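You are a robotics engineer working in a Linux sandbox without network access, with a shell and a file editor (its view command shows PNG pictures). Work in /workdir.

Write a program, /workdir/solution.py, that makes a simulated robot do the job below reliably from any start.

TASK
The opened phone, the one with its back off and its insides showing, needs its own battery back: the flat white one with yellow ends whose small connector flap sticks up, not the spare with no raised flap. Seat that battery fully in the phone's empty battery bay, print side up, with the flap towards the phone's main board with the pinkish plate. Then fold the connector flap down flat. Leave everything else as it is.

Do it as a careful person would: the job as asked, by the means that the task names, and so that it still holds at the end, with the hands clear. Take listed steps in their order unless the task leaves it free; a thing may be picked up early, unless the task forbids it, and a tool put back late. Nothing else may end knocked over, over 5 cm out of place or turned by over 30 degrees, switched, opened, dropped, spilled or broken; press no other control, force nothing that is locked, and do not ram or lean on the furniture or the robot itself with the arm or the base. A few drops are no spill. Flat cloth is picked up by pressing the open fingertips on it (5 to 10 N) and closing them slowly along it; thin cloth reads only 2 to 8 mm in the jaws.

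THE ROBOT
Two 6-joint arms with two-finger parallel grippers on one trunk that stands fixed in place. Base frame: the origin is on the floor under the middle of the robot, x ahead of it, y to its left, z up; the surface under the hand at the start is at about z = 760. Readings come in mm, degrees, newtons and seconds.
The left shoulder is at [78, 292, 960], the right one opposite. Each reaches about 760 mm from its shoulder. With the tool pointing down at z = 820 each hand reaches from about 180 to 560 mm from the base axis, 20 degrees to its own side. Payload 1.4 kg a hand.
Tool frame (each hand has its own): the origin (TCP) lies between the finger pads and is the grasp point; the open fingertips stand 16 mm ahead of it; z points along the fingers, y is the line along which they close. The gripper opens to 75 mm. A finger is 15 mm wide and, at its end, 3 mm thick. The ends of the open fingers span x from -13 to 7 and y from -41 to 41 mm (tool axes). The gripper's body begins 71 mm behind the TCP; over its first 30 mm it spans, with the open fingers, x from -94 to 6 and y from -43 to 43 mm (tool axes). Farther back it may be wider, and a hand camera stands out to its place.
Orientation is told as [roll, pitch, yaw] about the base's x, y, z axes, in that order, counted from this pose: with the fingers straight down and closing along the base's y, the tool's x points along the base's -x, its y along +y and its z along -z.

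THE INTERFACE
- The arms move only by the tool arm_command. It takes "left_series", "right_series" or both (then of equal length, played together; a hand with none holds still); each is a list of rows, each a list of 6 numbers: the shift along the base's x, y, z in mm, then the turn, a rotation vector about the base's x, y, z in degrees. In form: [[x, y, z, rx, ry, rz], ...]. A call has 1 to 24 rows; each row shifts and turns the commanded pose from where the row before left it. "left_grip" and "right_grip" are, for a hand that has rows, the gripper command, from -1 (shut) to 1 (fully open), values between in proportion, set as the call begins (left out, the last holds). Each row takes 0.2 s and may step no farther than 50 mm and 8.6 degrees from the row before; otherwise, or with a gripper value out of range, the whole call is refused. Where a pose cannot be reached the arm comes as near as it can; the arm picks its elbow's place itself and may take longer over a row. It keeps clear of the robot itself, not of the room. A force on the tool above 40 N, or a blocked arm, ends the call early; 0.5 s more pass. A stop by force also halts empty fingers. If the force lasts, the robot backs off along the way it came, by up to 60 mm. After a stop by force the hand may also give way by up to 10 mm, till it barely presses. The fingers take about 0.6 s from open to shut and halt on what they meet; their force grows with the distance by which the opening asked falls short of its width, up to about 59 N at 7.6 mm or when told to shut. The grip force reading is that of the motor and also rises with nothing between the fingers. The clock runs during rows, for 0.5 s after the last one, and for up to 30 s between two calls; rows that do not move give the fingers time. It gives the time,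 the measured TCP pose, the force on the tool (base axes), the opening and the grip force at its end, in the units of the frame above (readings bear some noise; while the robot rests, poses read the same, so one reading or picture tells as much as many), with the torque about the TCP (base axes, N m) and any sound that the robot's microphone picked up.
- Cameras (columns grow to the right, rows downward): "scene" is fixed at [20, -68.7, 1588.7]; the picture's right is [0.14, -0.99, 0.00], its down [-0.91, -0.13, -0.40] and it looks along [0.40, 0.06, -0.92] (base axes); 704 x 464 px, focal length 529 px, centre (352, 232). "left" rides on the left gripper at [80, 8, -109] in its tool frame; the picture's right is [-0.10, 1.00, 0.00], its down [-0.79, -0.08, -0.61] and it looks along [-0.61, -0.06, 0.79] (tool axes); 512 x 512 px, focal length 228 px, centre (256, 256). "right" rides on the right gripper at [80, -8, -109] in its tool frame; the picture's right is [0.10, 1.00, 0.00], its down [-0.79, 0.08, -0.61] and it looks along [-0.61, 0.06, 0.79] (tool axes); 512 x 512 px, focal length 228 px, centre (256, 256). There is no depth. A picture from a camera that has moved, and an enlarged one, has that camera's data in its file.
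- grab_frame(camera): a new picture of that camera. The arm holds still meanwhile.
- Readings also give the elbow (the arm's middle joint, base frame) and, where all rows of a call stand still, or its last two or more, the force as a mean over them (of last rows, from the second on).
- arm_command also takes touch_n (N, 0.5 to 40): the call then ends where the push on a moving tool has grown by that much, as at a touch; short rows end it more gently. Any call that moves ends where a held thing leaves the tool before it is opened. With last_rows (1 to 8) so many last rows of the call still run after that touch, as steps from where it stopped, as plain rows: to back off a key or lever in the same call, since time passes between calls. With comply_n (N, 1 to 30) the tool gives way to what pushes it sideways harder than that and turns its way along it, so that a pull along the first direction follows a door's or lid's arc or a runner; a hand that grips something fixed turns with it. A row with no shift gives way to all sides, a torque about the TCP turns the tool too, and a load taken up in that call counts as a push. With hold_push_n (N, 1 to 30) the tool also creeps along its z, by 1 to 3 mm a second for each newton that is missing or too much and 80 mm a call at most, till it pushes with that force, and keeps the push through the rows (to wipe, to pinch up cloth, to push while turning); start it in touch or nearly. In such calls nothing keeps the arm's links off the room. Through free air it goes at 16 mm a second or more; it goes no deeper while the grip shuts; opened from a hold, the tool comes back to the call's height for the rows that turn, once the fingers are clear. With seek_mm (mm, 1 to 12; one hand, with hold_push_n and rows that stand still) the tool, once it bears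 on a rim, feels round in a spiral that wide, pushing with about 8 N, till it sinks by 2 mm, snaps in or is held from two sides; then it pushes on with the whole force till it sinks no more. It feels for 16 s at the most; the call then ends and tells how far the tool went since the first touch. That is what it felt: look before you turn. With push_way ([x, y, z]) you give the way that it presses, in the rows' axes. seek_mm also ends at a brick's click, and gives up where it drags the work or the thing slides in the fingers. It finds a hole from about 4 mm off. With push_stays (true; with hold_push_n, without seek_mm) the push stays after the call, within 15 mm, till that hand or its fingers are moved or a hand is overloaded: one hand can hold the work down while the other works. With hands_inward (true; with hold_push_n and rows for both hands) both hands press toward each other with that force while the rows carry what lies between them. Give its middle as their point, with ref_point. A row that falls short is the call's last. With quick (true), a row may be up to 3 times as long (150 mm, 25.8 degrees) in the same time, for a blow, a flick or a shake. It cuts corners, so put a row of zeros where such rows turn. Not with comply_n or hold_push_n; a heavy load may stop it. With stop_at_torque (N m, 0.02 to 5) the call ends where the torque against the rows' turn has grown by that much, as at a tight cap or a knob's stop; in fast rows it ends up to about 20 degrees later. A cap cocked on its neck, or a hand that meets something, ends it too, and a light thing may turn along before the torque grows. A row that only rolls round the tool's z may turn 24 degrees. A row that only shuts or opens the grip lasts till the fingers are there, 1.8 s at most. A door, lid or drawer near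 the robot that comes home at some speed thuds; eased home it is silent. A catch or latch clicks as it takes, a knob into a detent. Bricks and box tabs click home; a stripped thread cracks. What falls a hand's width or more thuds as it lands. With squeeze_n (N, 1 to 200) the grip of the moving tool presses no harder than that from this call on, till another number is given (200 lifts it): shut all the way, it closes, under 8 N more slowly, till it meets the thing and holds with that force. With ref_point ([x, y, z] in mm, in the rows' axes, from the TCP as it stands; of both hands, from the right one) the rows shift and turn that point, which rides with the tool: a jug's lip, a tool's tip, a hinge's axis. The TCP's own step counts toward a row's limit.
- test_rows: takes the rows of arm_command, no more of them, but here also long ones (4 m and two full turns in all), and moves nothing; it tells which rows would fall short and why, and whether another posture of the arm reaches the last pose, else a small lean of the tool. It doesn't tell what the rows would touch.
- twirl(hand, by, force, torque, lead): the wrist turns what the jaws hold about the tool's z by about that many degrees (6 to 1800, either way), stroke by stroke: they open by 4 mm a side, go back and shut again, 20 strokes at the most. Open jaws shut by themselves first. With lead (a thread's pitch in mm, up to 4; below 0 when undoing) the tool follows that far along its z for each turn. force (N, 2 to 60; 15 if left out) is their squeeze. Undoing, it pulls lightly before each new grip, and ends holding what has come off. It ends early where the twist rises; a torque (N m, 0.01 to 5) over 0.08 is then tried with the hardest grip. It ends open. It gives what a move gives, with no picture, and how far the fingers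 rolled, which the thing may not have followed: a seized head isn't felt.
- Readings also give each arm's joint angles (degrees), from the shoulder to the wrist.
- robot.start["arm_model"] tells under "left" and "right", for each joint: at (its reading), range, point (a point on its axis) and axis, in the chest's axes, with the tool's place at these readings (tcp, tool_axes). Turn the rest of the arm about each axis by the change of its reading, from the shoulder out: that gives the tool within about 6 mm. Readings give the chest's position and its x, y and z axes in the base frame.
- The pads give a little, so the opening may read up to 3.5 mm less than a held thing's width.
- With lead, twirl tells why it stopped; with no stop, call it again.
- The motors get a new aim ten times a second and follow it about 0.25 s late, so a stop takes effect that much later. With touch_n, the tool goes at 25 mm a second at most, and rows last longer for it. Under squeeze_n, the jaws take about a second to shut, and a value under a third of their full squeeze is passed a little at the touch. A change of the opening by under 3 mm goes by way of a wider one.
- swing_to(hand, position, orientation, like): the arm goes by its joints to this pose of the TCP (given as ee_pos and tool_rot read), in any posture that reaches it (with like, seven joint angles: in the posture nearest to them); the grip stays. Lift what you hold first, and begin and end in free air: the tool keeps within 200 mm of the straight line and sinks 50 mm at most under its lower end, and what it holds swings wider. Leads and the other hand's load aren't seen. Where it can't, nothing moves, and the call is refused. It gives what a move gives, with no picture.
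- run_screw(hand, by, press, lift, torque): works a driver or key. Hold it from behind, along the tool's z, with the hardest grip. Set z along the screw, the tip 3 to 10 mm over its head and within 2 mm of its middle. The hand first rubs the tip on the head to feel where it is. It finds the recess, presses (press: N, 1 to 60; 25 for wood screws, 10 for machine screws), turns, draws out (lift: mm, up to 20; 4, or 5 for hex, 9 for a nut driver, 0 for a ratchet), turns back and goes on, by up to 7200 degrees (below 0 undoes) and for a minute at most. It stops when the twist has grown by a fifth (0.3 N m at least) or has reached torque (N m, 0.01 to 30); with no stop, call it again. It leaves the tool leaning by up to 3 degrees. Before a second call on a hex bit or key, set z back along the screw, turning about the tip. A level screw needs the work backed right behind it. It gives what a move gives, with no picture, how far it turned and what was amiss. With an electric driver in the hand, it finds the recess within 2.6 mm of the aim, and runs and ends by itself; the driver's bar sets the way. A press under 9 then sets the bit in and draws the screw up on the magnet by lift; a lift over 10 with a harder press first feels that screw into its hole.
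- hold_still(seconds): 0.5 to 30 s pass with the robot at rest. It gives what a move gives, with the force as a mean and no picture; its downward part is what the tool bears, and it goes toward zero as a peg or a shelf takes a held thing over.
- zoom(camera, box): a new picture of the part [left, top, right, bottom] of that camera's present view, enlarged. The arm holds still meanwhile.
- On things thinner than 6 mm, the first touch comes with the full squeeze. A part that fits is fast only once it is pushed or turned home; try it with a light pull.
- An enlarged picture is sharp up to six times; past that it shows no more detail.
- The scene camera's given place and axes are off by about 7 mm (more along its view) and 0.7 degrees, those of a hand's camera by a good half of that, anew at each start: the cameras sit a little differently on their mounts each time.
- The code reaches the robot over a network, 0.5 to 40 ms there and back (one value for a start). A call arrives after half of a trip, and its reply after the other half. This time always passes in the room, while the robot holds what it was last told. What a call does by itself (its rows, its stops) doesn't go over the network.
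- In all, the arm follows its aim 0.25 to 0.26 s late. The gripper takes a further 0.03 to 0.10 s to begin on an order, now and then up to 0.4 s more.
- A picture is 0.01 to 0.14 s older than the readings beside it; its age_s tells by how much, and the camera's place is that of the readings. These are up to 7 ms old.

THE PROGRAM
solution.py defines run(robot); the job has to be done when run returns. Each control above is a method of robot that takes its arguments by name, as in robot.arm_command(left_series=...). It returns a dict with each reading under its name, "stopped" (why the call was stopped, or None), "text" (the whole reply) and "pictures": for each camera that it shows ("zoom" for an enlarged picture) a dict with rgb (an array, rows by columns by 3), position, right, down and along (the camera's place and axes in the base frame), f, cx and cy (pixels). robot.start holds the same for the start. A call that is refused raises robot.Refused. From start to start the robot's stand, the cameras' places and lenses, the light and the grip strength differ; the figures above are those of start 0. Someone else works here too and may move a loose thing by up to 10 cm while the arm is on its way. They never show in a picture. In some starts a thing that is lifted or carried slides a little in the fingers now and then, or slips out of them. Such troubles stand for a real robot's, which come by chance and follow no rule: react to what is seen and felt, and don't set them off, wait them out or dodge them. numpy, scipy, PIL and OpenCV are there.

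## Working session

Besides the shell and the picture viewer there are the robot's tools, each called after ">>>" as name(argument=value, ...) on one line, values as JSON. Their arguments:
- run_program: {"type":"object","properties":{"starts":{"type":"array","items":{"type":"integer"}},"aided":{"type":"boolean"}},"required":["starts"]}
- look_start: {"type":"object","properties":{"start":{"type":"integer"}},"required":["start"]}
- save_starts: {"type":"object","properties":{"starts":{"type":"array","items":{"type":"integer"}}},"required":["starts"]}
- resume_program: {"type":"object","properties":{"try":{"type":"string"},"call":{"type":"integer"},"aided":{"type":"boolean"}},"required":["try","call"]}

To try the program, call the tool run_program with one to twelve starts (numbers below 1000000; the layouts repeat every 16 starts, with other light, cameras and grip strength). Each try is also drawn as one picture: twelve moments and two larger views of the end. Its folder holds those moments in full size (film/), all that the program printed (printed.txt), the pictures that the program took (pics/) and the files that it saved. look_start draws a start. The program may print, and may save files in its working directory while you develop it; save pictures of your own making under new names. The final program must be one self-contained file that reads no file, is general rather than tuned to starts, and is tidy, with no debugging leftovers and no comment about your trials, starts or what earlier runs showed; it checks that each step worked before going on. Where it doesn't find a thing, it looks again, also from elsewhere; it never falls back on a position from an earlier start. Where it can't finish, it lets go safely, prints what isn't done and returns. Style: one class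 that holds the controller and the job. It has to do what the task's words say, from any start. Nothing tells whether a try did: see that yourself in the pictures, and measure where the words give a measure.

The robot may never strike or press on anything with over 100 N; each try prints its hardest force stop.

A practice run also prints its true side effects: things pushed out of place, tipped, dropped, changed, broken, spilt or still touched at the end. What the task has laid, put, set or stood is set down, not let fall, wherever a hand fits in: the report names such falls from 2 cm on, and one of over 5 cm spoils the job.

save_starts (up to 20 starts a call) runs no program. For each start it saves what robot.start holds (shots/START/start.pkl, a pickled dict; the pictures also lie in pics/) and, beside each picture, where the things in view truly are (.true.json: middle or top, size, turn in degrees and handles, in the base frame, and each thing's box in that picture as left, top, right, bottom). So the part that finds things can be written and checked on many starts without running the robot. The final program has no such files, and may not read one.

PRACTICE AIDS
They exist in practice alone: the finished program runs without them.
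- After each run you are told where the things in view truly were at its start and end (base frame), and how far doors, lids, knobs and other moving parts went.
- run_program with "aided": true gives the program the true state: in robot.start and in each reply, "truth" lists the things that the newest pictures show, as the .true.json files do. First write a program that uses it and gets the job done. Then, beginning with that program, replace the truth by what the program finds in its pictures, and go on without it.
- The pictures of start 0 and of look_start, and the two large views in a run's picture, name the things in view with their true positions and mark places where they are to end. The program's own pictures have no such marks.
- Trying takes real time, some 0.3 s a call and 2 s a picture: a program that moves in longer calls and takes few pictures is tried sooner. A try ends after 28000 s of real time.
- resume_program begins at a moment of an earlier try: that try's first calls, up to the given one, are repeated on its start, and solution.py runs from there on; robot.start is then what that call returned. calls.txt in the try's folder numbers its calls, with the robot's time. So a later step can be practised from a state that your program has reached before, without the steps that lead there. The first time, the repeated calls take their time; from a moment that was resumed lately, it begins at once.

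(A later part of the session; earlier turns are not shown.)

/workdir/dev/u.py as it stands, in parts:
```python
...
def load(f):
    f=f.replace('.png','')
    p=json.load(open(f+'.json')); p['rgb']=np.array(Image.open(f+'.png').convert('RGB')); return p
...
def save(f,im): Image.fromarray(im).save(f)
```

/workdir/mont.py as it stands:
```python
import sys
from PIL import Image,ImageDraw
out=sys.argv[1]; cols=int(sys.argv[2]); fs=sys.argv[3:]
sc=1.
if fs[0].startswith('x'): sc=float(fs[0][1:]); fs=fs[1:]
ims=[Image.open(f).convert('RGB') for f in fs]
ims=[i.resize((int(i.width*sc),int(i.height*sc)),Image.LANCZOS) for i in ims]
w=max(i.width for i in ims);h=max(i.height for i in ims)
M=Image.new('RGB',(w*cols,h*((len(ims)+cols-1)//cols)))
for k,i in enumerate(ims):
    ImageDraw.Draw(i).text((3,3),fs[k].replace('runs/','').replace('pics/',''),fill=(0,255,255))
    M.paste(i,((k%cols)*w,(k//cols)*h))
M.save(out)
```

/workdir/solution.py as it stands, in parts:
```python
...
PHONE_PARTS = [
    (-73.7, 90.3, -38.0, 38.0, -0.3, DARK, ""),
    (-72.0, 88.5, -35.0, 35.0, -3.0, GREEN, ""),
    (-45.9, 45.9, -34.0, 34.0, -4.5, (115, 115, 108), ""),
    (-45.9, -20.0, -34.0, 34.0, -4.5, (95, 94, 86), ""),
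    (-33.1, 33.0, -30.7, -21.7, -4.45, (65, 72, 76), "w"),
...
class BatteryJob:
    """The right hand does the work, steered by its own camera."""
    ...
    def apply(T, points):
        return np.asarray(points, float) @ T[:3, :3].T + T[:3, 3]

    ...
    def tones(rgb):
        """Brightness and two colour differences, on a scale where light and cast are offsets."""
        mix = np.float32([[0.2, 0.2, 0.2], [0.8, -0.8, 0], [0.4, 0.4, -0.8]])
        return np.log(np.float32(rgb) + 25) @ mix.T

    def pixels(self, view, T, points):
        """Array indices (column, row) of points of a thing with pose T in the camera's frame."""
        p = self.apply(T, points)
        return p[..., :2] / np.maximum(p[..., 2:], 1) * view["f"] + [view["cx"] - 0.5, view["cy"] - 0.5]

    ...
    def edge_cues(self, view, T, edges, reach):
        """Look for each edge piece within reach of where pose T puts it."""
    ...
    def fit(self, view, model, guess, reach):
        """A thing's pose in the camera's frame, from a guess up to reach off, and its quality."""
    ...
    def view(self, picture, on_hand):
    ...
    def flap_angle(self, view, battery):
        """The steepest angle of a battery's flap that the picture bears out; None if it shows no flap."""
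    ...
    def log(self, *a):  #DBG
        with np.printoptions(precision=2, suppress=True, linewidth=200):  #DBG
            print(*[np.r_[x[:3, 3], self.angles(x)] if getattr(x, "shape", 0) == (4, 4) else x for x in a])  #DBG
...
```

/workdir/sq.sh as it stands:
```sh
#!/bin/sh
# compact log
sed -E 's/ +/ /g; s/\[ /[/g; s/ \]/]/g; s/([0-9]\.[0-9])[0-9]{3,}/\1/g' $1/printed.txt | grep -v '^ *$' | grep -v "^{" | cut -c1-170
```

```bash
cd /workdir; sh sq.sh runs/011_start21 | head -24; ls runs/011_start21/pics | grep png | tr '\n' ' ' | cut -c1-700
```

```text
 . 3.2 [262.82 -128.9 918.1 0. 0.29 0.] lag [-2.9 -0.2 1.9] [5.6, 1.7, 0.5] 74.9 0.1 
 . 4.8 [260.63 -219.46 988.01 -0.17 0.57 -0.12] lag [-0.8 -0.6 2.] [-0.6, 1.1, -2.7] 74.9 0.0 
 match scene phone 0.81 [343.1 30.5 775. 0. 0. 78.]
 fit phone 12 0.86 [345.11 30.08 760.97 0.5 -0.06 79.19]
 match scene battery 0.79 [493.11 17.63 775. 0. 0. 18.]
 fit battery 12 1.0 [492.96 16.18 774.45 1.3 0.7 16.01]
 flap 42 0.82 46
lean (0, 0, 0) [27.37]
 . 12.9 [260.41 28.01 933.7 0.41 -0.31 78.7] lag [-0.4 1.7 -2.7] [-2.5, -5.2, -1.2] 74.9 0.2 
lean (0, 0, 0) [27.76]
 . 14.8 [342.67 30.7 836.7 0.17 -0.3 79.11] lag [2.4 -0.5 -5.7] [-3.9, -4.7, -0.5] 74.9 0.1 
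 fit phone 24 0.8 [344.5 38.58 766.29 1.84 -3.29 76.27]
mount [1 1 1 1 1 1 1 1 1 1 1 1 1 1] [-1.98 2.36 4.98] [0.38 0.14 0.5 -0.01 -0.03 0.]
 fit phone 12 0.85 [341.69 37.05 771.2 1.93 -3.26 76.29]
skew [-3.62 -1.1 0.] [342.95 32.89 770.92 0. -0. 76.34]
lean (0, -15, 0) [-120.63 -92.02 -28.52 19.09]
 . 19.2 [490.69 19.23 835.06 0.36 -15.05 16.54] lag [2.2 -2.9 -4.3] [-11.8, -7.9, -1.4] 74.9 0.0 
 fit battery 24 0.95 [497.88 18.68 787.82 1.46 -0.95 13.72]
in bay [22.77 -153.9 16.91 1.46 -0.95 -62.62] [-25.28 -173.58] [15.37 16.99 16.83 18.44]
in bay [0. 0. 0. -0. 0. -0.] [1.9 2.25] [0. -0. 0. -0.]
 fit battery 3 0.96 [497.8 18.62 787.47 1.46 -0.95 13.72]
 fit phone 3 0.02 [495.96 19.88 792.11 -9.38 -0.39 15.92]
 fit phone 6 0.06 [494.23 17.44 794.7 -4.85 -1.14 15.66]
 fit phone 12 0.12 [494.15 18.33 793.58 -7.19 -1.8 15.5]
000_left.png 000_right.png 000_scene.png 004_scene.png 005_zoom.png 006_scene.png 007_zoom.png 011_zoom.png 012_zoom.png 013_zoom.png 016_zoom.png 017_zoom.png 020_zoom.png 021_zoom.png 026_zoom.png 027_zoom.png 029_right.png 030_zoom.png 032_zoom.png 033_zoom.png 034_zoom.png 035_zoom.png 039_scene.png 040_zoom.png 041_zoom.png 042_zoom.png 043_zoom.png 044_zoom.png 045_zoom.png 046_zoom.png 047_zoom.png 050_right.png 051_zoom.png 052_zoom.png 053_zoom.png 054_zoom.png 055_zoom.png 056_zoom.png 057_zoom.png 058_zoom.png 061_right.png 062_zoom.png 063_zoom.png 064_zoom.png 065_zoom.png 066_zoom.png 067_zoom.png 068_zoom.png 071_right.png 072_zoom.png 073_zoom.png 074_zoom.png 075_zoom.png 07
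```

View /workdir/runs/011_start21/film.png

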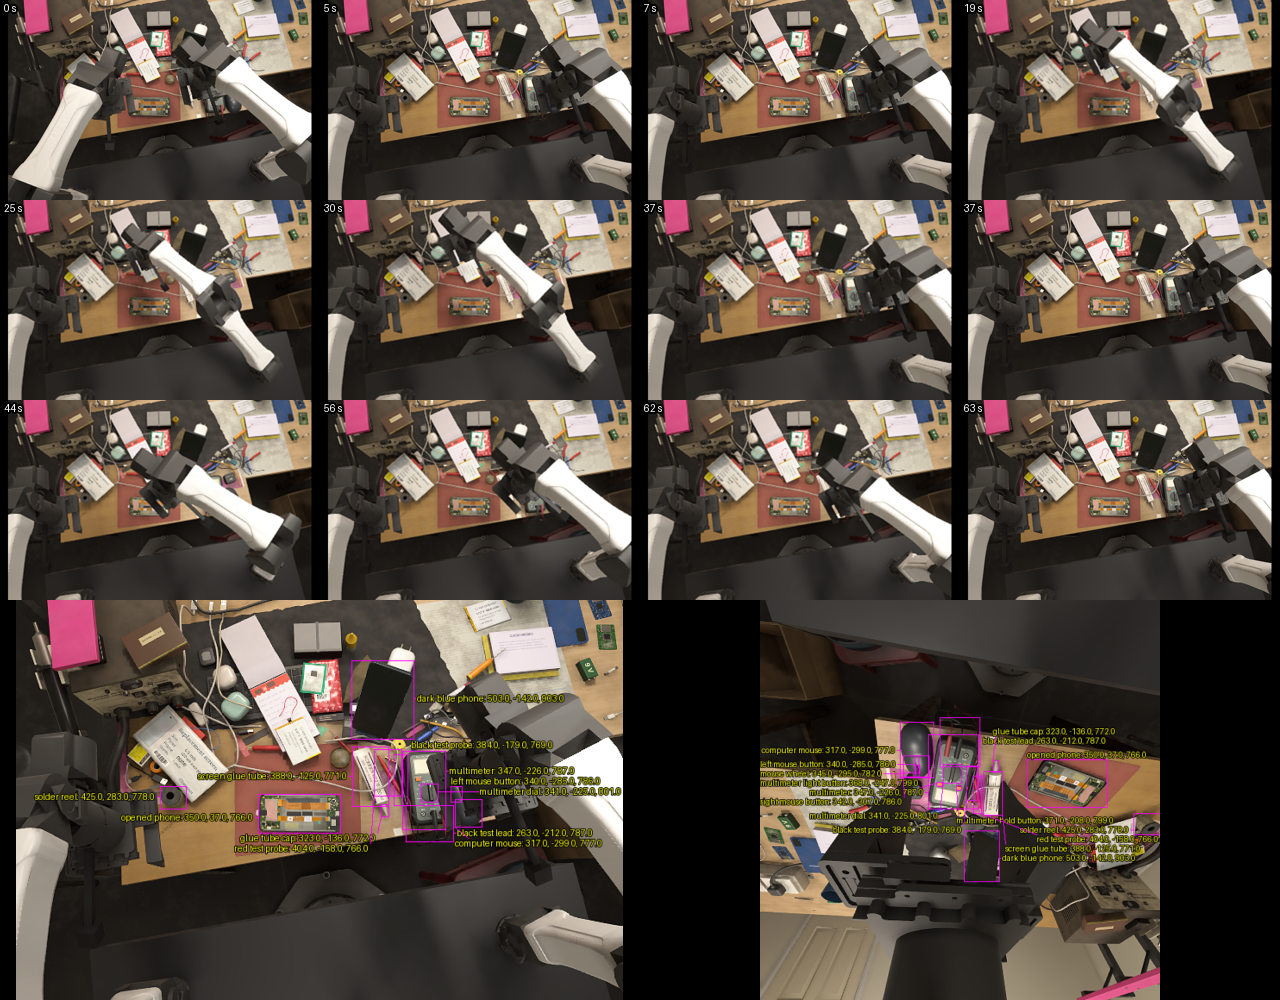

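```bash
cd /workdir; sh sq.sh runs/011_start21 | sed -n 25,42p; python3 mont.py pics/a.png 4 x0.6 runs/011_start21/pics/0{20,21,26,27}_zoom.png
```

```text
 fit phone 24 0.1 [494.17 18.31 793.56 -7.07 -1.78 15.51]
LIE elsewhere
 . 21.9 [491.02 19.24 835.47 0.37 -15.16 16.54] lag [1.9 -2.9 -4.7] [-6.6, -4.8, -1.0] 74.9 0.2 
lean (0, -15, 0) [-119.94 -95.25 -32.75 18.01]
in bay [22.7 -153.84 16.56 1.46 -0.95 -62.62] [-25.21 -173.51] [15.02 16.63 16.48 18.1]
 . 23.7 [496.4 16.2 813.68 0.66 -15.4 14.36] lag [1.1 -0.9 -0.2] [2.5, 2.0, 0.1] 74.9 0.0 
 fit battery 3 1.0 [497.76 19. 787.89 1.51 -1.12 13.83]
 flap 34 0.96 56
 . 25.1 [497.04 17.35 800.49 1. -15.54 13.62] lag [1.2 -0.4 1.4] [2.7, 2.9, 0.8] 74.9 0.0 
 . 25.9 [495.04 16.35 791.49 1. -15.54 13.62] lag [3.6 1.4 8.] [-4.0, -2.6, -0.6] 74.9 0.2 
 . 26.9 [497.53 18.05 797.04 1.68 -16.06 13.48] lag [2.9 1.5 6.5] [-4.6, -1.5, -1.5] 74.9 0.1 
 fit battery 3 1.0 [497.04 19.42 788.32 1.62 -1.11 13.91]
 flap -4 0.85 10
 . 29.3 [498.98 18.01 902.6 3.37 -20.12 13.07] lag [-1.4 0.1 -4.3] [-12.0, -8.5, -2.2] 74.9 0.0 
 match right battery 0.77 [499.42 17.88 788.32 0. 0. 12.]
 fit battery 12 1.0 [499.34 19.21 788.42 1.68 -0.9 14.18]
 flap 16 0.93 48
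 match right battery 0.7 [497.46 17.46 788.32 0. 0. -168.]
```

View /workdir/pics/a.png

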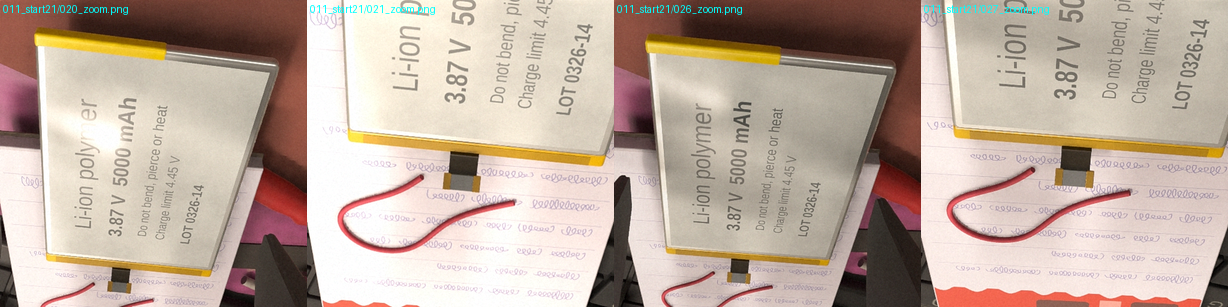

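```bash
cd /workdir; for n in 020 021 026 027; do cat runs/011_start21/pics/${n}_zoom.json | tr -d '\n ' | cut -c1-260; echo; done; python3 - <<'E'
import sys,pickle; sys.path.insert(0,'.'); sys.path.insert(0,'dev')
from solution import *
from u import *
from numpy.linalg import inv
class Rb:
    start=pickle.load(open('shots/0/start.pkl','rb'))
J=BatteryJob(Rb())
F=pickle.load(open('runs/011_start21/fits.pkl','rb'))
p=load('runs/011_start21/pics/026_zoom')
v,n,g,r,q=[f for f in F if f[0]['rgb'].shape==p['rgb'].shape and (f[0]['rgb']==p['rgb']).all()][0]
for k in('026','027'):
    w=J.view(load(f'runs/011_start21/pics/{k}_zoom'),False); T,q=J.fit(w,J.models['battery'],inv(v['camera'])@g,3); J.log(k,q,inv(T)); J.flap_angle(w,w['camera']@T)
E
for s in 17 20 22 24; do echo == $s; sh sq.sh runs/011_start$s | grep -E "LIE|before grip|stopped|heard|pressed|reach" | cut -c1-200 | sed -E 's/\[[^]]*\] lag//'; done
```

```text
{"position":[394.6,-24.7,913.2],"right":[-0.34,0.939,0.0505],"down":[0.5757,0.1655,0.8007],"along":[0.7436,0.3013,-0.5969],"f":886.3,"cx":234.7,"cy":484.8,"age_s":0.038}

{"position":[394.6,-24.7,913.2],"right":[-0.34,0.9391,0.0504],"down":[0.5757,0.1655,0.8007],"along":[0.7437,0.3013,-0.5969],"f":1376.3,"cx":313.2,"cy":313.2,"age_s":0.028}

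{"position":[394.6,-23.9,895.0],"right":[-0.3295,0.9419,0.0654],"down":[0.572,0.144,0.8076],"along":[0.7511,0.3036,-0.5862],"f":823.9,"cx":245.2,"cy":418.3,"age_s":0.041}

{"position":[395.0,-23.6,895.3],"right":[-0.3297,0.9418,0.0661],"down":[0.57,0.1428,0.8091],"along":[0.7526,0.3044,-0.5839],"f":1360.3,"cx":318.5,"cy":232.2,"age_s":0.031}

026 1.0 [-111.96   -6.81  113.3   127.32    1.44   95.43]
  flap 32 0.92 48
027 1.0 [-111.33   -6.52  113.83  127.14    1.44   95.43]
  flap 34 0.95 58
== 17
LIE elsewhere
before grip [0.91 -1.68 0.91] [0.74 -1.68 -2.58 0.17 -9.72 0.1]
before grip [0.98 -1.68 0.9] [0.81 -1.68 -2.58 0.21 -9.72 0.17]
 . 41.2  [-75. 4.7 3.4] [-4.0, -4.8, 0.0] 55.3 0.1 stopped in row 8 (right hand): the held thing left the tool; the commanded pose
LIE elsewhere
before grip [1.19 2.36 -0.46] [1.19 2.36 -3.56 0.41 -0.41 0.28]
 . 73.6  [-2.7 4.1 3.5] [-0.9, 0.2, 0.6] 55.7 0.2 stopped in row 13 (right hand): the held thing left the tool; the commanded pos
LIE rim
LIE in
 . 120.3  [0. -0.6 -3.9] [1.1, 2.0, 2.0] 0.0 0.1 heard: snap
pressed True 0.4 [1.04 -0.72 0.63 -0.05 0.16 0.08]
 . 140.9  [-2.2 -3.4 -16.3] [-1.5, -1.0, 3.7] 0.0 0.1 heard: thud
pressed True -0.2 [1.98 -0.67 0.84 -0.3 -0.52 -0.11]
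== 20
LIE elsewhere
before grip [0.15 -0.35 1.04] [-0.03 -0.35 -2.59 0.26 -9.93 0.05]
before grip [0.18 -0.35 0.76] [0.05 -0.35 -2.85 -0.06 -9.46 0.03]
LIE elsewhere
before grip [0.82 -0.09 3.73] [0.82 -0.09 0.63 -0.23 -0.01 0.17]
before grip [1.02 -0.09 3.84] [1.02 -0.09 0.74 -0.11 -0.07 -0.16]
LIE elsewhere
before grip [0.75 -1.02 3.46] [0.75 -1.02 0.36 -0.57 -0. 0.2]
before grip [0.81 -1.02 3.76] [0.81 -1.02 0.66 -0.17 -0.13 0.09]
LIE in
 . 130.5  [-1.8 0.2 -6.7] [-2.5, -3.3, 1.9] 0.0 10.8 heard: snap
pressed True -0.1 [-0.39 0.67 0.34 -0.55 0.18 0.04]
 . 150.8  [-0.3 0. -15.1] [-1.7, -2.8, 4.8] 0.0 10.9 heard: thud
pressed True -0.1 [-0.51 1.49 0.72 0.1 0.11 0.15]
== 22
LIE elsewhere
before grip [-0.99 -1.01 0.68] [-0.99 -1.01 -3.82 0.03 0.39 -0.44]
 . 35.4  [-11.1 0.4 1.9] [-0.4, -1.0, 0.3] 55.5 0.1 stopped in row 13 (right hand): the held thing left the tool; the commanded 
LIE elsewhere
before grip [-0.18 0.03 -1.21] [-0.18 0.03 -4.31 0.12 0.05 -0.13]
before grip [-0.37 -0.63 -0.88] [-0.37 -0.63 -3.98 -0.11 0.11 -0.16]
LIE in
 . 92.4  [-0.9 -2.4 -3.9] [0.3, 2.0, 3.7] 0.0 38.3 heard: snap
pressed True 0.1 [-0.54 -0.49 0.23 0.09 0.17 -0.05]
 . 111.2  [-2.4 0.4 -10.7] [-1.2, -2.5, 5.5] 0.0 38.4 heard: thud
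pressed True -0.4 [-0.51 -1.02 0.53 0.03 -0.15 -0.03]
== 24
LIE elsewhere
before grip [0.6 -0.48 0.62] [0.35 -0.48 -2. 0.44 -19.99 -0.08]
LIE in
 . 68.3  [0.6 -0.8 -4.9] [-3.4, -4.1, 2.0] 0.3 0.1 heard: snap
pressed True -0.4 [-1.63 0.71 0.18 -0.45 0.45 0.04]
pressed True -0.5 [-0.59 0.14 0.4 -0.06 -4.77 0.12]
```

```bash
cd /workdir; f(){ sh sq.sh runs/011_start$1 | grep -v "fit battery 3 1.0" | grep -v "^in bay \[-\?0\. " | grep -v "fit phone [0-9]* 0\.[01]" | grep -v "^lean"; }; f 20 | awk '/before grip/{c++} c>=2' | head -46 | cut -c1-125; echo; f 24 | awk '/before grip/{c++} c>=1' | head -32| tail -24 | cut -c1-125
```

```text
before grip [0.18 -0.35 0.76] [0.05 -0.35 -2.85 -0.06 -9.46 0.03]
 . 37.1 [447.84 14.7 781.26 1.15 -10.45 17.69] lag [-1.7 -1.9 -8.3] [-1.2, -1.2, 1.8] 63.3 20.2 
 . 39.1 [445.19 12.37 795.01 0.64 -9.32 17.76] lag [2.4 2.1 8.6] [-4.6, -2.6, -1.7] 63.3 21.1 
held [-0.41 0.12 -2.79 0.2 -9.93 -0.22]
 . 42.4 [301.15 25.75 797.77 0.48 -8.97 80.14] lag [-0.9 2.5 5.4] [1.4, 1.1, -1.8] 63.3 20.7 
 fit phone 3 0.72 [298.09 31.05 769.92 0.19 1.01 81.38]
held [-0.3 0.14 -2.9 0.23 -9.98 -0.23]
in bay [-4.97 -3.88 30.67 0.07 0.01 -0.96] [-3.6 -2.36] [30.64 30.72 30.62 30.7]
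 . 44.0 [301.13 32.65 794.61 -0.11 -10.12 81.08] lag [-2.9 -0.5 -4.3] [0.3, 0.3, 1.5] 63.3 21.2 
 . 45.1 [297.59 31.63 784.09 0.3 -9.61 81.26] lag [-1.6 -0.6 -4.5] [-0.5, -1.8, 1.5] 63.3 21.0 
 . 45.9 [296.27 29.12 778.36 0.59 -8.81 81.25] lag [-0.1 1.4 -2.1] [-2.9, -3.5, 1.1] 63.3 21.4 
 . 46.6 [296.87 29.72 778.26 0.59 -8.81 81.25] lag [0.4 2. -1.3] [-4.2, -5.5, -0.4] 63.3 21.1 
 fit battery 3 0.99 [297.06 30.04 781.17 0.39 1.18 81.55]
 fit phone 3 0.7 [298.51 30.82 770.67 0.19 -0.1 81.29]
held [-0.28 0.12 -2.91 0.21 -10. -0.24]
in bay [-0.98 1.34 10.49 0.2 1.28 0.26] [0.79 0.71] [11.37 11.59 9.4 9.62]
 . 47.7 [299.75 33.24 776.6 0.11 -9.72 81.18] lag [-1.3 -1. -3.5] [1.1, 0.5, 1.8] 63.3 20.6 
 . 48.5 [297.83 31.12 772.11 0.58 -9.92 81.08] lag [-0.4 -0.7 -1.7] [1.2, 0.6, 1.2] 63.3 20.4 
 . 49.2 [297.93 30.92 772.11 0.58 -9.92 81.08] lag [-0.2 -0.9 -1.3] [1.4, 2.4, 1.2] 63.3 21.1 
 fit battery 3 0.99 [298.11 31.21 775.01 0.37 0.07 81.38]
 fit phone 3 0.7 [299.71 29.82 770.86 0.17 -0.07 81.09]
held [-0.31 0.12 -2.91 0.21 -10. -0.24]
in bay [1.13 1.81 4.15 0.2 0.14 0.28] [0.62 0.23] [4.14 4.37 3.93 4.15]
 . 50.1 [298.28 30.67 772.12 0.46 -10.14 80.89] lag [0.6 -1.6 -0.7] [1.9, 3.7, 0.6] 63.3 20.8 
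 . 50.9 [298.56 30.83 772.13 0.6 -10.33 80.87] lag [1.1 -2.5 -0.1] [2.2, 4.3, 0.2] 63.3 21.4 
 . 51.6 [299.24 30.34 772.33 0.7 -10.32 80.68] lag [1.1 -2.9 0.3] [4.1, 5.5, -0.8] 63.3 20.7 
 . 52.4 [299.16 30.2 772.22 0.57 -10.25 80.69] lag [1.4 -3.3 0.8] [0.7, 1.9, -1.1] 63.3 20.8 
 . 53.1 [299.16 30.1 772.22 0.57 -10.25 80.69] lag [1.6 -3.6 1.4] [0.2, 0.8, -0.3] 63.3 20.6 
 fit battery 3 0.99 [299.36 30.35 775.14 0.38 -0.24 80.98]
 fit phone 3 0.7 [299.96 29.83 771.16 -0.02 -0.02 81.04]
held [-0.29 0.13 -2.92 0.19 -10. -0.23]
in bay [0.42 0.68 3.98 0.39 -0.21 -0.06] [1.45 1.53] [3.6 4.04 3.93 4.36]
 . 55.3 [299.82 28.68 772.3 0.27 -9.83 80.76] lag [1. -2.3 1.3] [0.2, 1.1, 0.4] 72.2 0.2 
 . 56.8 [297.47 24.63 790.46 0.69 -8.83 80.63] lag [2.2 3.8 7.8] [-0.4, 0.3, -3.0] 72.2 0.1 
 . 57.8 [296.15 22.02 808.94 0.99 -8.05 80.53] lag [1.2 2.4 6.2] [-2.2, -2.7, -1.0] 72.2 0.1 
 . 58.7 [298.94 29.03 832.9 0.1 -0.22 81.14] lag [0.4 1.4 -2.8] [-4.8, -8.1, -0.6] 72.2 0.1 
 fit battery 24 1.0 [301.31 28.72 770.96 0.32 0.65 81.62]
in bay [-0.89 -1.51 -0.2 0.34 0.68 0.58] [0.69 0.3] [0.13 0.51 -0.91 -0.53]
 fit battery 3 0.99 [301.27 28.65 771.05 0.36 0.75 81.64]
 fit phone 3 0.29 [299.45 28.53 771.32 0.41 0.09 81.6]
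 fit phone 6 0.51 [303.13 27.98 771.36 0.16 0.14 81.59]
 fit phone 12 0.51 [303.13 27.98 771.35 0.21 0.13 81.59]
 fit phone 24 0.51 [303.13 27.98 771.34 0.26 0.13 81.59]
in bay [-0.07 0.03 0.09 0.03 0.1 0.02] [1.82 2.21] [0.15 0.19 -0. 0.03]
 fit battery 3 0.99 [301.25 28.63 771.04 0.33 0.72 81.64]
 fit phone 3 0.51 [303.13 27.94 771.39 0.31 0.15 81.58]

 . 42.2 [348.35 26.43 793.81 0.22 -20.54 77.43] lag [-1. 2.7 -1.9] [4.3, 3.3, -0.1] 63.2 26.5 
 . 43.3 [346.89 27.16 785.02 0.82 -20.53 77.42] lag [-1. 2.3 -2.4] [-1.1, -2.2, 0.7] 63.2 26.4 
 . 44.0 [346.76 27.05 782.31 0.92 -20.43 77.31] lag [-1.3 2.2 -2.8] [-0.3, -0.4, 1.2] 63.2 27.1 
 fit phone 3 0.81 [345.68 26. 769.39 0.8 -0.34 77.82]
held [0.44 -0.06 -1.96 0.39 -19.82 -0.2]
in bay [0.87 -0.59 14.88 -0.3 -0.29 -0.11] [0.97 1.58] [14.83 14.49 15.27 14.93]
 . 45.2 [346.14 26.62 776. 1.35 -20.26 77.3] lag [-1.3 2.2 -3.4] [-0.6, -0.7, 1.4] 63.2 26.7 
 . 45.9 [346.06 27.94 773.81 1.23 -20.32 77.51] lag [-1.4 0.8 -3.7] [0.1, -1.1, 1.9] 63.2 27.0 
 . 46.6 [346.16 28.04 773.41 1.23 -20.32 77.51] lag [-1.6 -0.4 -4.3] [0.7, -0.3, 1.1] 63.2 26.9 
 . 47.4 [345.76 26.84 771.71 1.23 -20.32 77.51] lag [-1.4 -0.3 -3.2] [2.4, 2.7, 0.7] 63.2 27.2 
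 fit phone 3 0.82 [346.08 25.66 769.49 0.69 -0.41 77.81]
held [0.43 -0.05 -1.97 0.38 -19.84 -0.19]
in bay [0.66 0.64 4.17 0.09 -0.09 0.18] [1.14 1.47] [4.05 4.15 4.18 4.29]
 . 49.5 [344.52 26.95 770.71 1.41 -20.34 77.32] lag [-0.2 -0.4 -2.2] [0.8, 0.2, 1.3] 72.1 0.0 
 . 51.2 [341.46 23.04 787.24 1.82 -19.47 77.2] lag [2.9 3.7 9.4] [0.9, -0.1, -4.7] 72.1 0.0 
 . 52.1 [338.81 20.16 804.49 2.25 -18.65 77.05] lag [2.5 2.7 9.1] [-1.3, -2.5, -3.1] 72.1 0.0 
 . 53.5 [346.21 26.59 831.31 -0.04 -0.7 77.99] lag [-0.5 -0. -2.6] [-3.4, -7.3, -1.2] 72.1 0.1 
 fit battery 24 1.0 [346.88 23.97 770.93 0.05 0.36 78.14]
in bay [-1.48 -1.12 1.46 -0.65 0.78 0.32] [0.25 0.89] [2.42 1.7 1.22 0.51]
 fit phone 3 0.76 [348.64 22.7 771.12 0.09 -0. 78.1]
in bay [0.84 1.97 -0.15 -0.09 0.41 0.02] [1.04 0.26] [0.22 0.12 -0.42 -0.52]
LIE in
 . 59.0 [346.63 26.96 831.21 -0.14 -0.6 77.99] lag [-0.9 -0.4 -2.5] [-0.1, -0.3, 1.3] 0.7 0.0 
 . 61.1 [346.7 26.45 805.11 -0.12 -0.19 77.99] lag [-0.8 -1.9 -7.4] [0.7, -0.6, 0.9] 0.7 0.1 
```

```bash
cd /workdir; cat > dev/lib.py <<'E'
import sys,pickle,glob; sys.path.insert(0,'.'); sys.path.insert(0,'dev')
from solution import *
from u import *
from numpy.linalg import inv
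np.set_printoptions(precision=2,suppress=True,linewidth=200)
class Rb:
    start=pickle.load(open('shots/0/start.pkl','rb'))
J=BatteryJob(Rb())
def fits(pat,name):
    out=[]
    for f in sorted(glob.glob(f'runs/{pat}/fits.pkl')):
        for k,(v,n,g,r,q) in enumerate(pickle.load(open(f,'rb'))):
            if n==name: v['tones']=J.tones(v['rgb']); out.append((f.split('/')[1][9:]+'.'+str(k),v,inv(v['camera'])@g,r,q))
    return out
E
cat > dev/t5.py <<'E'
from lib import *
M=J.models['phone']; E=M['edges']
lab=[]
for i,(x0,x1,y0,y1,h,_,sides) in enumerate(PHONE_PARTS):
    for s in sides: lab+=[f'{i}{s}']*max(1,round(((y1-y0) if s in 'we' else (x1-x0))/6))
lab=np.array(lab); R={}
for id,v,g,r,q in fits('011*','phone'):
    if q<.5 or g[2,3]>400: continue
    T,q=J.fit(v,M,g,r); row=[]
    for e in E:
        c=J.edge_cues(dict(v),T,e[None],.7)
        if len(c)==0: row.append((np.nan,np.nan)); continue
        c=c[0]; miss=J.apply(T,c[:3])@c[3:6]; row.append((-miss/((T[:3,:3]@e[2])@c[3:6]),c[6]))
    R.setdefault(id.split('.')[0],[]).append(row)
    if id.startswith('20.') and q<.55: bad=(v,T,row)
for l in dict.fromkeys(lab):
    o=f'{l:4} {np.sum(lab==l):2}'
    for s,a in R.items():
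        a=np.array(a)[:,lab==l].reshape(-1,2); a=a[~np.isnan(a[:,0])]; ok=(a[:,1]>.2)&(abs(a[:,0])<.22)
        o+=f' | {ok.mean() if len(a) else -1:.1f} {np.median(a[a[:,1]>.2,0]) if (a[:,1]>.2).any() else 9:+.2f}'
    print(o)
v,T,row=bad; im=cv2.resize(v['rgb'],None,fx=2,fy=2,interpolation=cv2.INTER_CUBIC)
for e,(m,w) in zip(E,row):
    if not np.isnan(m): cv2.circle(im,tuple(np.int32((J.pixels(v,T,e[0])+.5)*2).tolist()),2,(0,255,0) if w>.2 and abs(m)<.22 else (255,0,0),-1)
save('pics/a.png',im[:,200:830])
E
python3 dev/t5.py 2>/dev/null
```

```text
4w    2 | 1.0 -0.06 | 1.0 -0.08 | 1.0 -0.09 | 1.0 -0.07 | 1.0 -0.17 | 1.0 -0.14
5w    2 | 1.0 +0.02 | 1.0 +0.04 | 0.5 -0.16 | 1.0 +0.01 | 1.0 -0.01 | 0.8 -0.16
5e    2 | 1.0 -0.00 | 0.8 -0.16 | 0.8 +0.08 | 1.0 +0.06 | 0.8 +0.05 | 0.8 +0.06
5s    5 | 1.0 +0.05 | 1.0 +0.11 | 0.9 -0.06 | 1.0 +0.00 | 1.0 +0.05 | 0.9 +0.03
6n   13 | 1.0 +0.00 | 0.4 -0.24 | 1.0 -0.01 | 1.0 +0.00 | 1.0 -0.05 | 1.0 -0.04
9w    1 | 1.0 -0.06 | 1.0 -0.18 | 1.0 -0.09 | 1.0 -0.05 | 1.0 -0.08 | 1.0 -0.18
9e    1 | 1.0 +0.03 | 0.0 -0.36 | 1.0 -0.01 | 1.0 +0.05 | 1.0 -0.03 | 1.0 -0.07
9s    4 | 1.0 -0.00 | 0.5 -0.22 | 1.0 -0.04 | 1.0 +0.01 | 1.0 -0.04 | 1.0 -0.07
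10w   1 | 1.0 -0.04 | 1.0 -0.18 | 1.0 -0.13 | 1.0 -0.06 | 1.0 -0.11 | 1.0 -0.20
10e   1 | 1.0 +0.01 | 0.0 -0.57 | 1.0 -0.05 | 1.0 +0.02 | 1.0 -0.03 | 1.0 -0.07
10s   5 | 1.0 -0.04 | 0.1 -0.27 | 1.0 -0.08 | 1.0 -0.04 | 0.9 -0.02 | 1.0 -0.10
11w   2 | 1.0 +0.08 | 0.0 +0.42 | 0.5 +0.16 | 1.0 +0.03 | 0.5 +0.21 | 1.0 +0.20
11e   2 | 1.0 +0.16 | 0.0 +0.37 | 0.0 +0.31 | 1.0 +0.11 | 0.8 +0.21 | 0.0 +0.36
11n   3 | 1.0 -0.00 | 1.0 +0.01 | 1.0 +0.04 | 1.0 -0.00 | 1.0 +0.01 | 1.0 +0.00
12w   2 | 1.0 +0.08 | 0.0 +0.45 | 1.0 +0.03 | 1.0 -0.00 | 1.0 +0.10 | 1.0 +0.15
12e   2 | 1.0 +0.09 | 0.0 +0.37 | 0.8 +0.22 | 1.0 +0.07 | 0.2 +0.38 | 0.0 +0.44
12n   2 | 1.0 -0.02 | 1.0 -0.02 | 1.0 -0.02 | 1.0 -0.02 | 1.0 +0.00 | 1.0 -0.02
13w  11 | 0.7 -0.02 | 0.7 +0.02 | 0.7 -0.01 | 0.7 -0.03 | 0.7 -0.01 | 0.7 +0.01
13e  11 | 0.7 -0.06 | 0.7 +0.05 | 0.7 -0.05 | 0.7 -0.08 | 0.7 -0.03 | 0.8 +0.01
14w  11 | 0.7 +0.06 | 0.0 +0.73 | 0.7 +0.13 | 0.7 +0.06 | 0.6 +0.10 | 0.7 +0.16
14e  11 | 0.8 +0.03 | 0.6 -0.05 | 0.8 +0.05 | 0.7 +0.01 | 0.6 +0.03 | 0.7 +0.07
15s  24 | 1.0 -0.00 | 1.0 +0.06 | 1.0 +0.03 | 1.0 +0.00 | 1.0 +0.03 | 1.0 +0.04
15n  24 | 1.0 +0.00 | 0.7 +0.17 | 1.0 +0.02 | 1.0 -0.01 | 1.0 +0.03 | 0.9 +0.07
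16s  24 | 0.9 +0.04 | 0.4 +0.23 | 0.8 +0.06 | 0.9 +0.02 | 0.8 +0.04 | 0.9 +0.07
16n  24 | 1.0 +0.03 | 1.0 +0.01 | 1.0 +0.04 | 1.0 +0.02 | 1.0 +0.02 | 1.0 +0.04
17s   3 | 1.0 -0.01 | 1.0 +0.04 | 1.0 -0.04 | 1.0 -0.03 | 1.0 -0.01 | 1.0 +0.00
17n   3 | 1.0 -0.02 | 1.0 -0.12 | 1.0 -0.09 | 1.0 -0.06 | 1.0 -0.03 | 1.0 -0.03
18w   2 | 1.0 -0.01 | 1.0 -0.02 | 1.0 -0.01 | 1.0 -0.02 | 1.0 -0.00 | 1.0 +0.01
18e   2 | 1.0 +0.01 | 0.2 +0.26 | 1.0 +0.08 | 1.0 +0.01 | 1.0 +0.05 | 1.0 +0.07
18s   2 | 1.0 -0.01 | 0.3 +0.23 | 1.0 +0.04 | 1.0 -0.02 | 1.0 +0.02 | 1.0 +0.06
18n   2 | 1.0 +0.01 | 1.0 +0.05 | 1.0 +0.06 | 1.0 -0.01 | 1.0 +0.02 | 1.0 +0.04
19w   2 | 1.0 -0.09 | 0.9 -0.13 | 1.0 -0.06 | 1.0 -0.09 | 1.0 -0.10 | 0.6 -0.09
19e   2 | 1.0 -0.03 | 0.7 +0.21 | 1.0 +0.03 | 1.0 -0.04 | 1.0 +0.00 | 1.0 +0.04
19s   1 | 1.0 +0.01 | 1.0 +0.17 | 1.0 +0.04 | 1.0 -0.02 | 1.0 +0.01 | 1.0 +0.04
19n   1 | 1.0 -0.00 | 1.0 +0.06 | 1.0 +0.02 | 1.0 -0.04 | 1.0 +0.01 | 1.0 +0.04
20w   1 | 1.0 +0.00 | 1.0 +0.07 | 1.0 +0.01 | 1.0 +0.01 | 1.0 +0.04 | 1.0 +0.07
20s   1 | 1.0 +0.01 | 0.5 +0.22 | 1.0 +0.08 | 1.0 -0.02 | 1.0 +0.02 | 1.0 +0.06
20n   1 | 1.0 +0.03 | 0.8 +0.13 | 1.0 +0.05 | 1.0 +0.03 | 1.0 +0.05 | 0.8 +0.14
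21w   2 | 1.0 +0.01 | 1.0 +0.11 | 1.0 +0.04 | 1.0 +0.01 | 1.0 +0.05 | 1.0 +0.07
21s   1 | 1.0 +0.01 | 1.0 +0.03 | 1.0 +0.00 | 1.0 -0.07 | 1.0 -0.01 | 1.0 +0.00
21n   1 | 1.0 +0.01 | 1.0 +0.08 | 1.0 -0.01 | 1.0 -0.03 | 1.0 +0.02 | 1.0 +0.07
22w   1 | 1.0 +0.02 | 0.0 -0.49 | 1.0 +0.01 | 1.0 +0.04 | 1.0 -0.02 | 1.0 -0.02
22s   1 | 1.0 -0.13 | 0.7 -0.19 | 1.0 -0.11 | 1.0 -0.16 | 1.0 -0.19 | 1.0 -0.13
22n   1 | 0.8 -0.07 | 0.0 -0.68 | 1.0 -0.00 | 0.8 -0.12 | 0.4 -0.37 | 0.2 -0.29
23w   2 | 1.0 -0.01 | 0.0 -0.46 | 1.0 -0.02 | 1.0 +0.01 | 0.9 -0.04 | 1.0 -0.02
23s   1 | 1.0 -0.12 | 1.0 -0.04 | 1.0 -0.02 | 1.0 -0.09 | 0.9 -0.10 | 1.0 -0.08
23n   1 | 1.0 -0.09 | 1.0 -0.14 | 1.0 +0.04 | 1.0 -0.08 | 1.0 -0.11 | 1.0 -0.10
24e   2 | 0.4 -0.03 | 0.2 +0.31 | 0.0 -0.31 | 0.5 -0.14 | 0.6 -0.17 | 0.8 -0.08
24s   1 | 1.0 +0.06 | 0.7 +0.19 | 1.0 +0.10 | 1.0 +0.10 | 1.0 +0.13 | 0.2 +0.23
24n   1 | 1.0 -0.17 | 0.5 -0.15 | 0.0 -0.23 | 0.6 -0.13 | 0.8 -0.20 | 1.0 -0.11
25e   2 | 0.7 -0.13 | 1.0 +0.09 | 0.2 -0.31 | 0.5 -0.15 | 0.7 -0.16 | 0.6 -0.03
25s   1 | 0.5 -0.18 | 0.4 +0.11 | 0.5 -0.14 | 0.7 -0.21 | 1.0 -0.10 | 0.7 -0.09
25n   1 | 1.0 +0.04 | 0.8 +0.08 | 0.0 +0.32 | 1.0 +0.17 | 0.8 +0.16 | 0.5 +0.19
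26s   4 | 0.9 +0.04 | 0.4 -0.14 | 0.8 -0.02 | 0.9 +0.04 | 0.9 -0.01 | 0.9 +0.01
27w   2 | 1.0 -0.07 | 1.0 -0.04 | 1.0 -0.14 | 0.9 -0.01 | 0.9 -0.08 | 0.5 -0.17
28w   1 | 1.0 +0.01 | 0.0 +0.65 | 1.0 +0.10 | 1.0 +0.04 | 0.7 +0.12 | 0.6 +0.14
28e   1 | 1.0 +0.03 | 0.9 -0.02 | 1.0 +0.09 | 1.0 +0.03 | 0.7 +0.10 | 0.6 +0.16
28s   1 | 1.0 +0.04 | 0.1 +0.45 | 0.5 +0.20 | 1.0 +0.03 | 1.0 +0.09 | 0.8 +0.19
```

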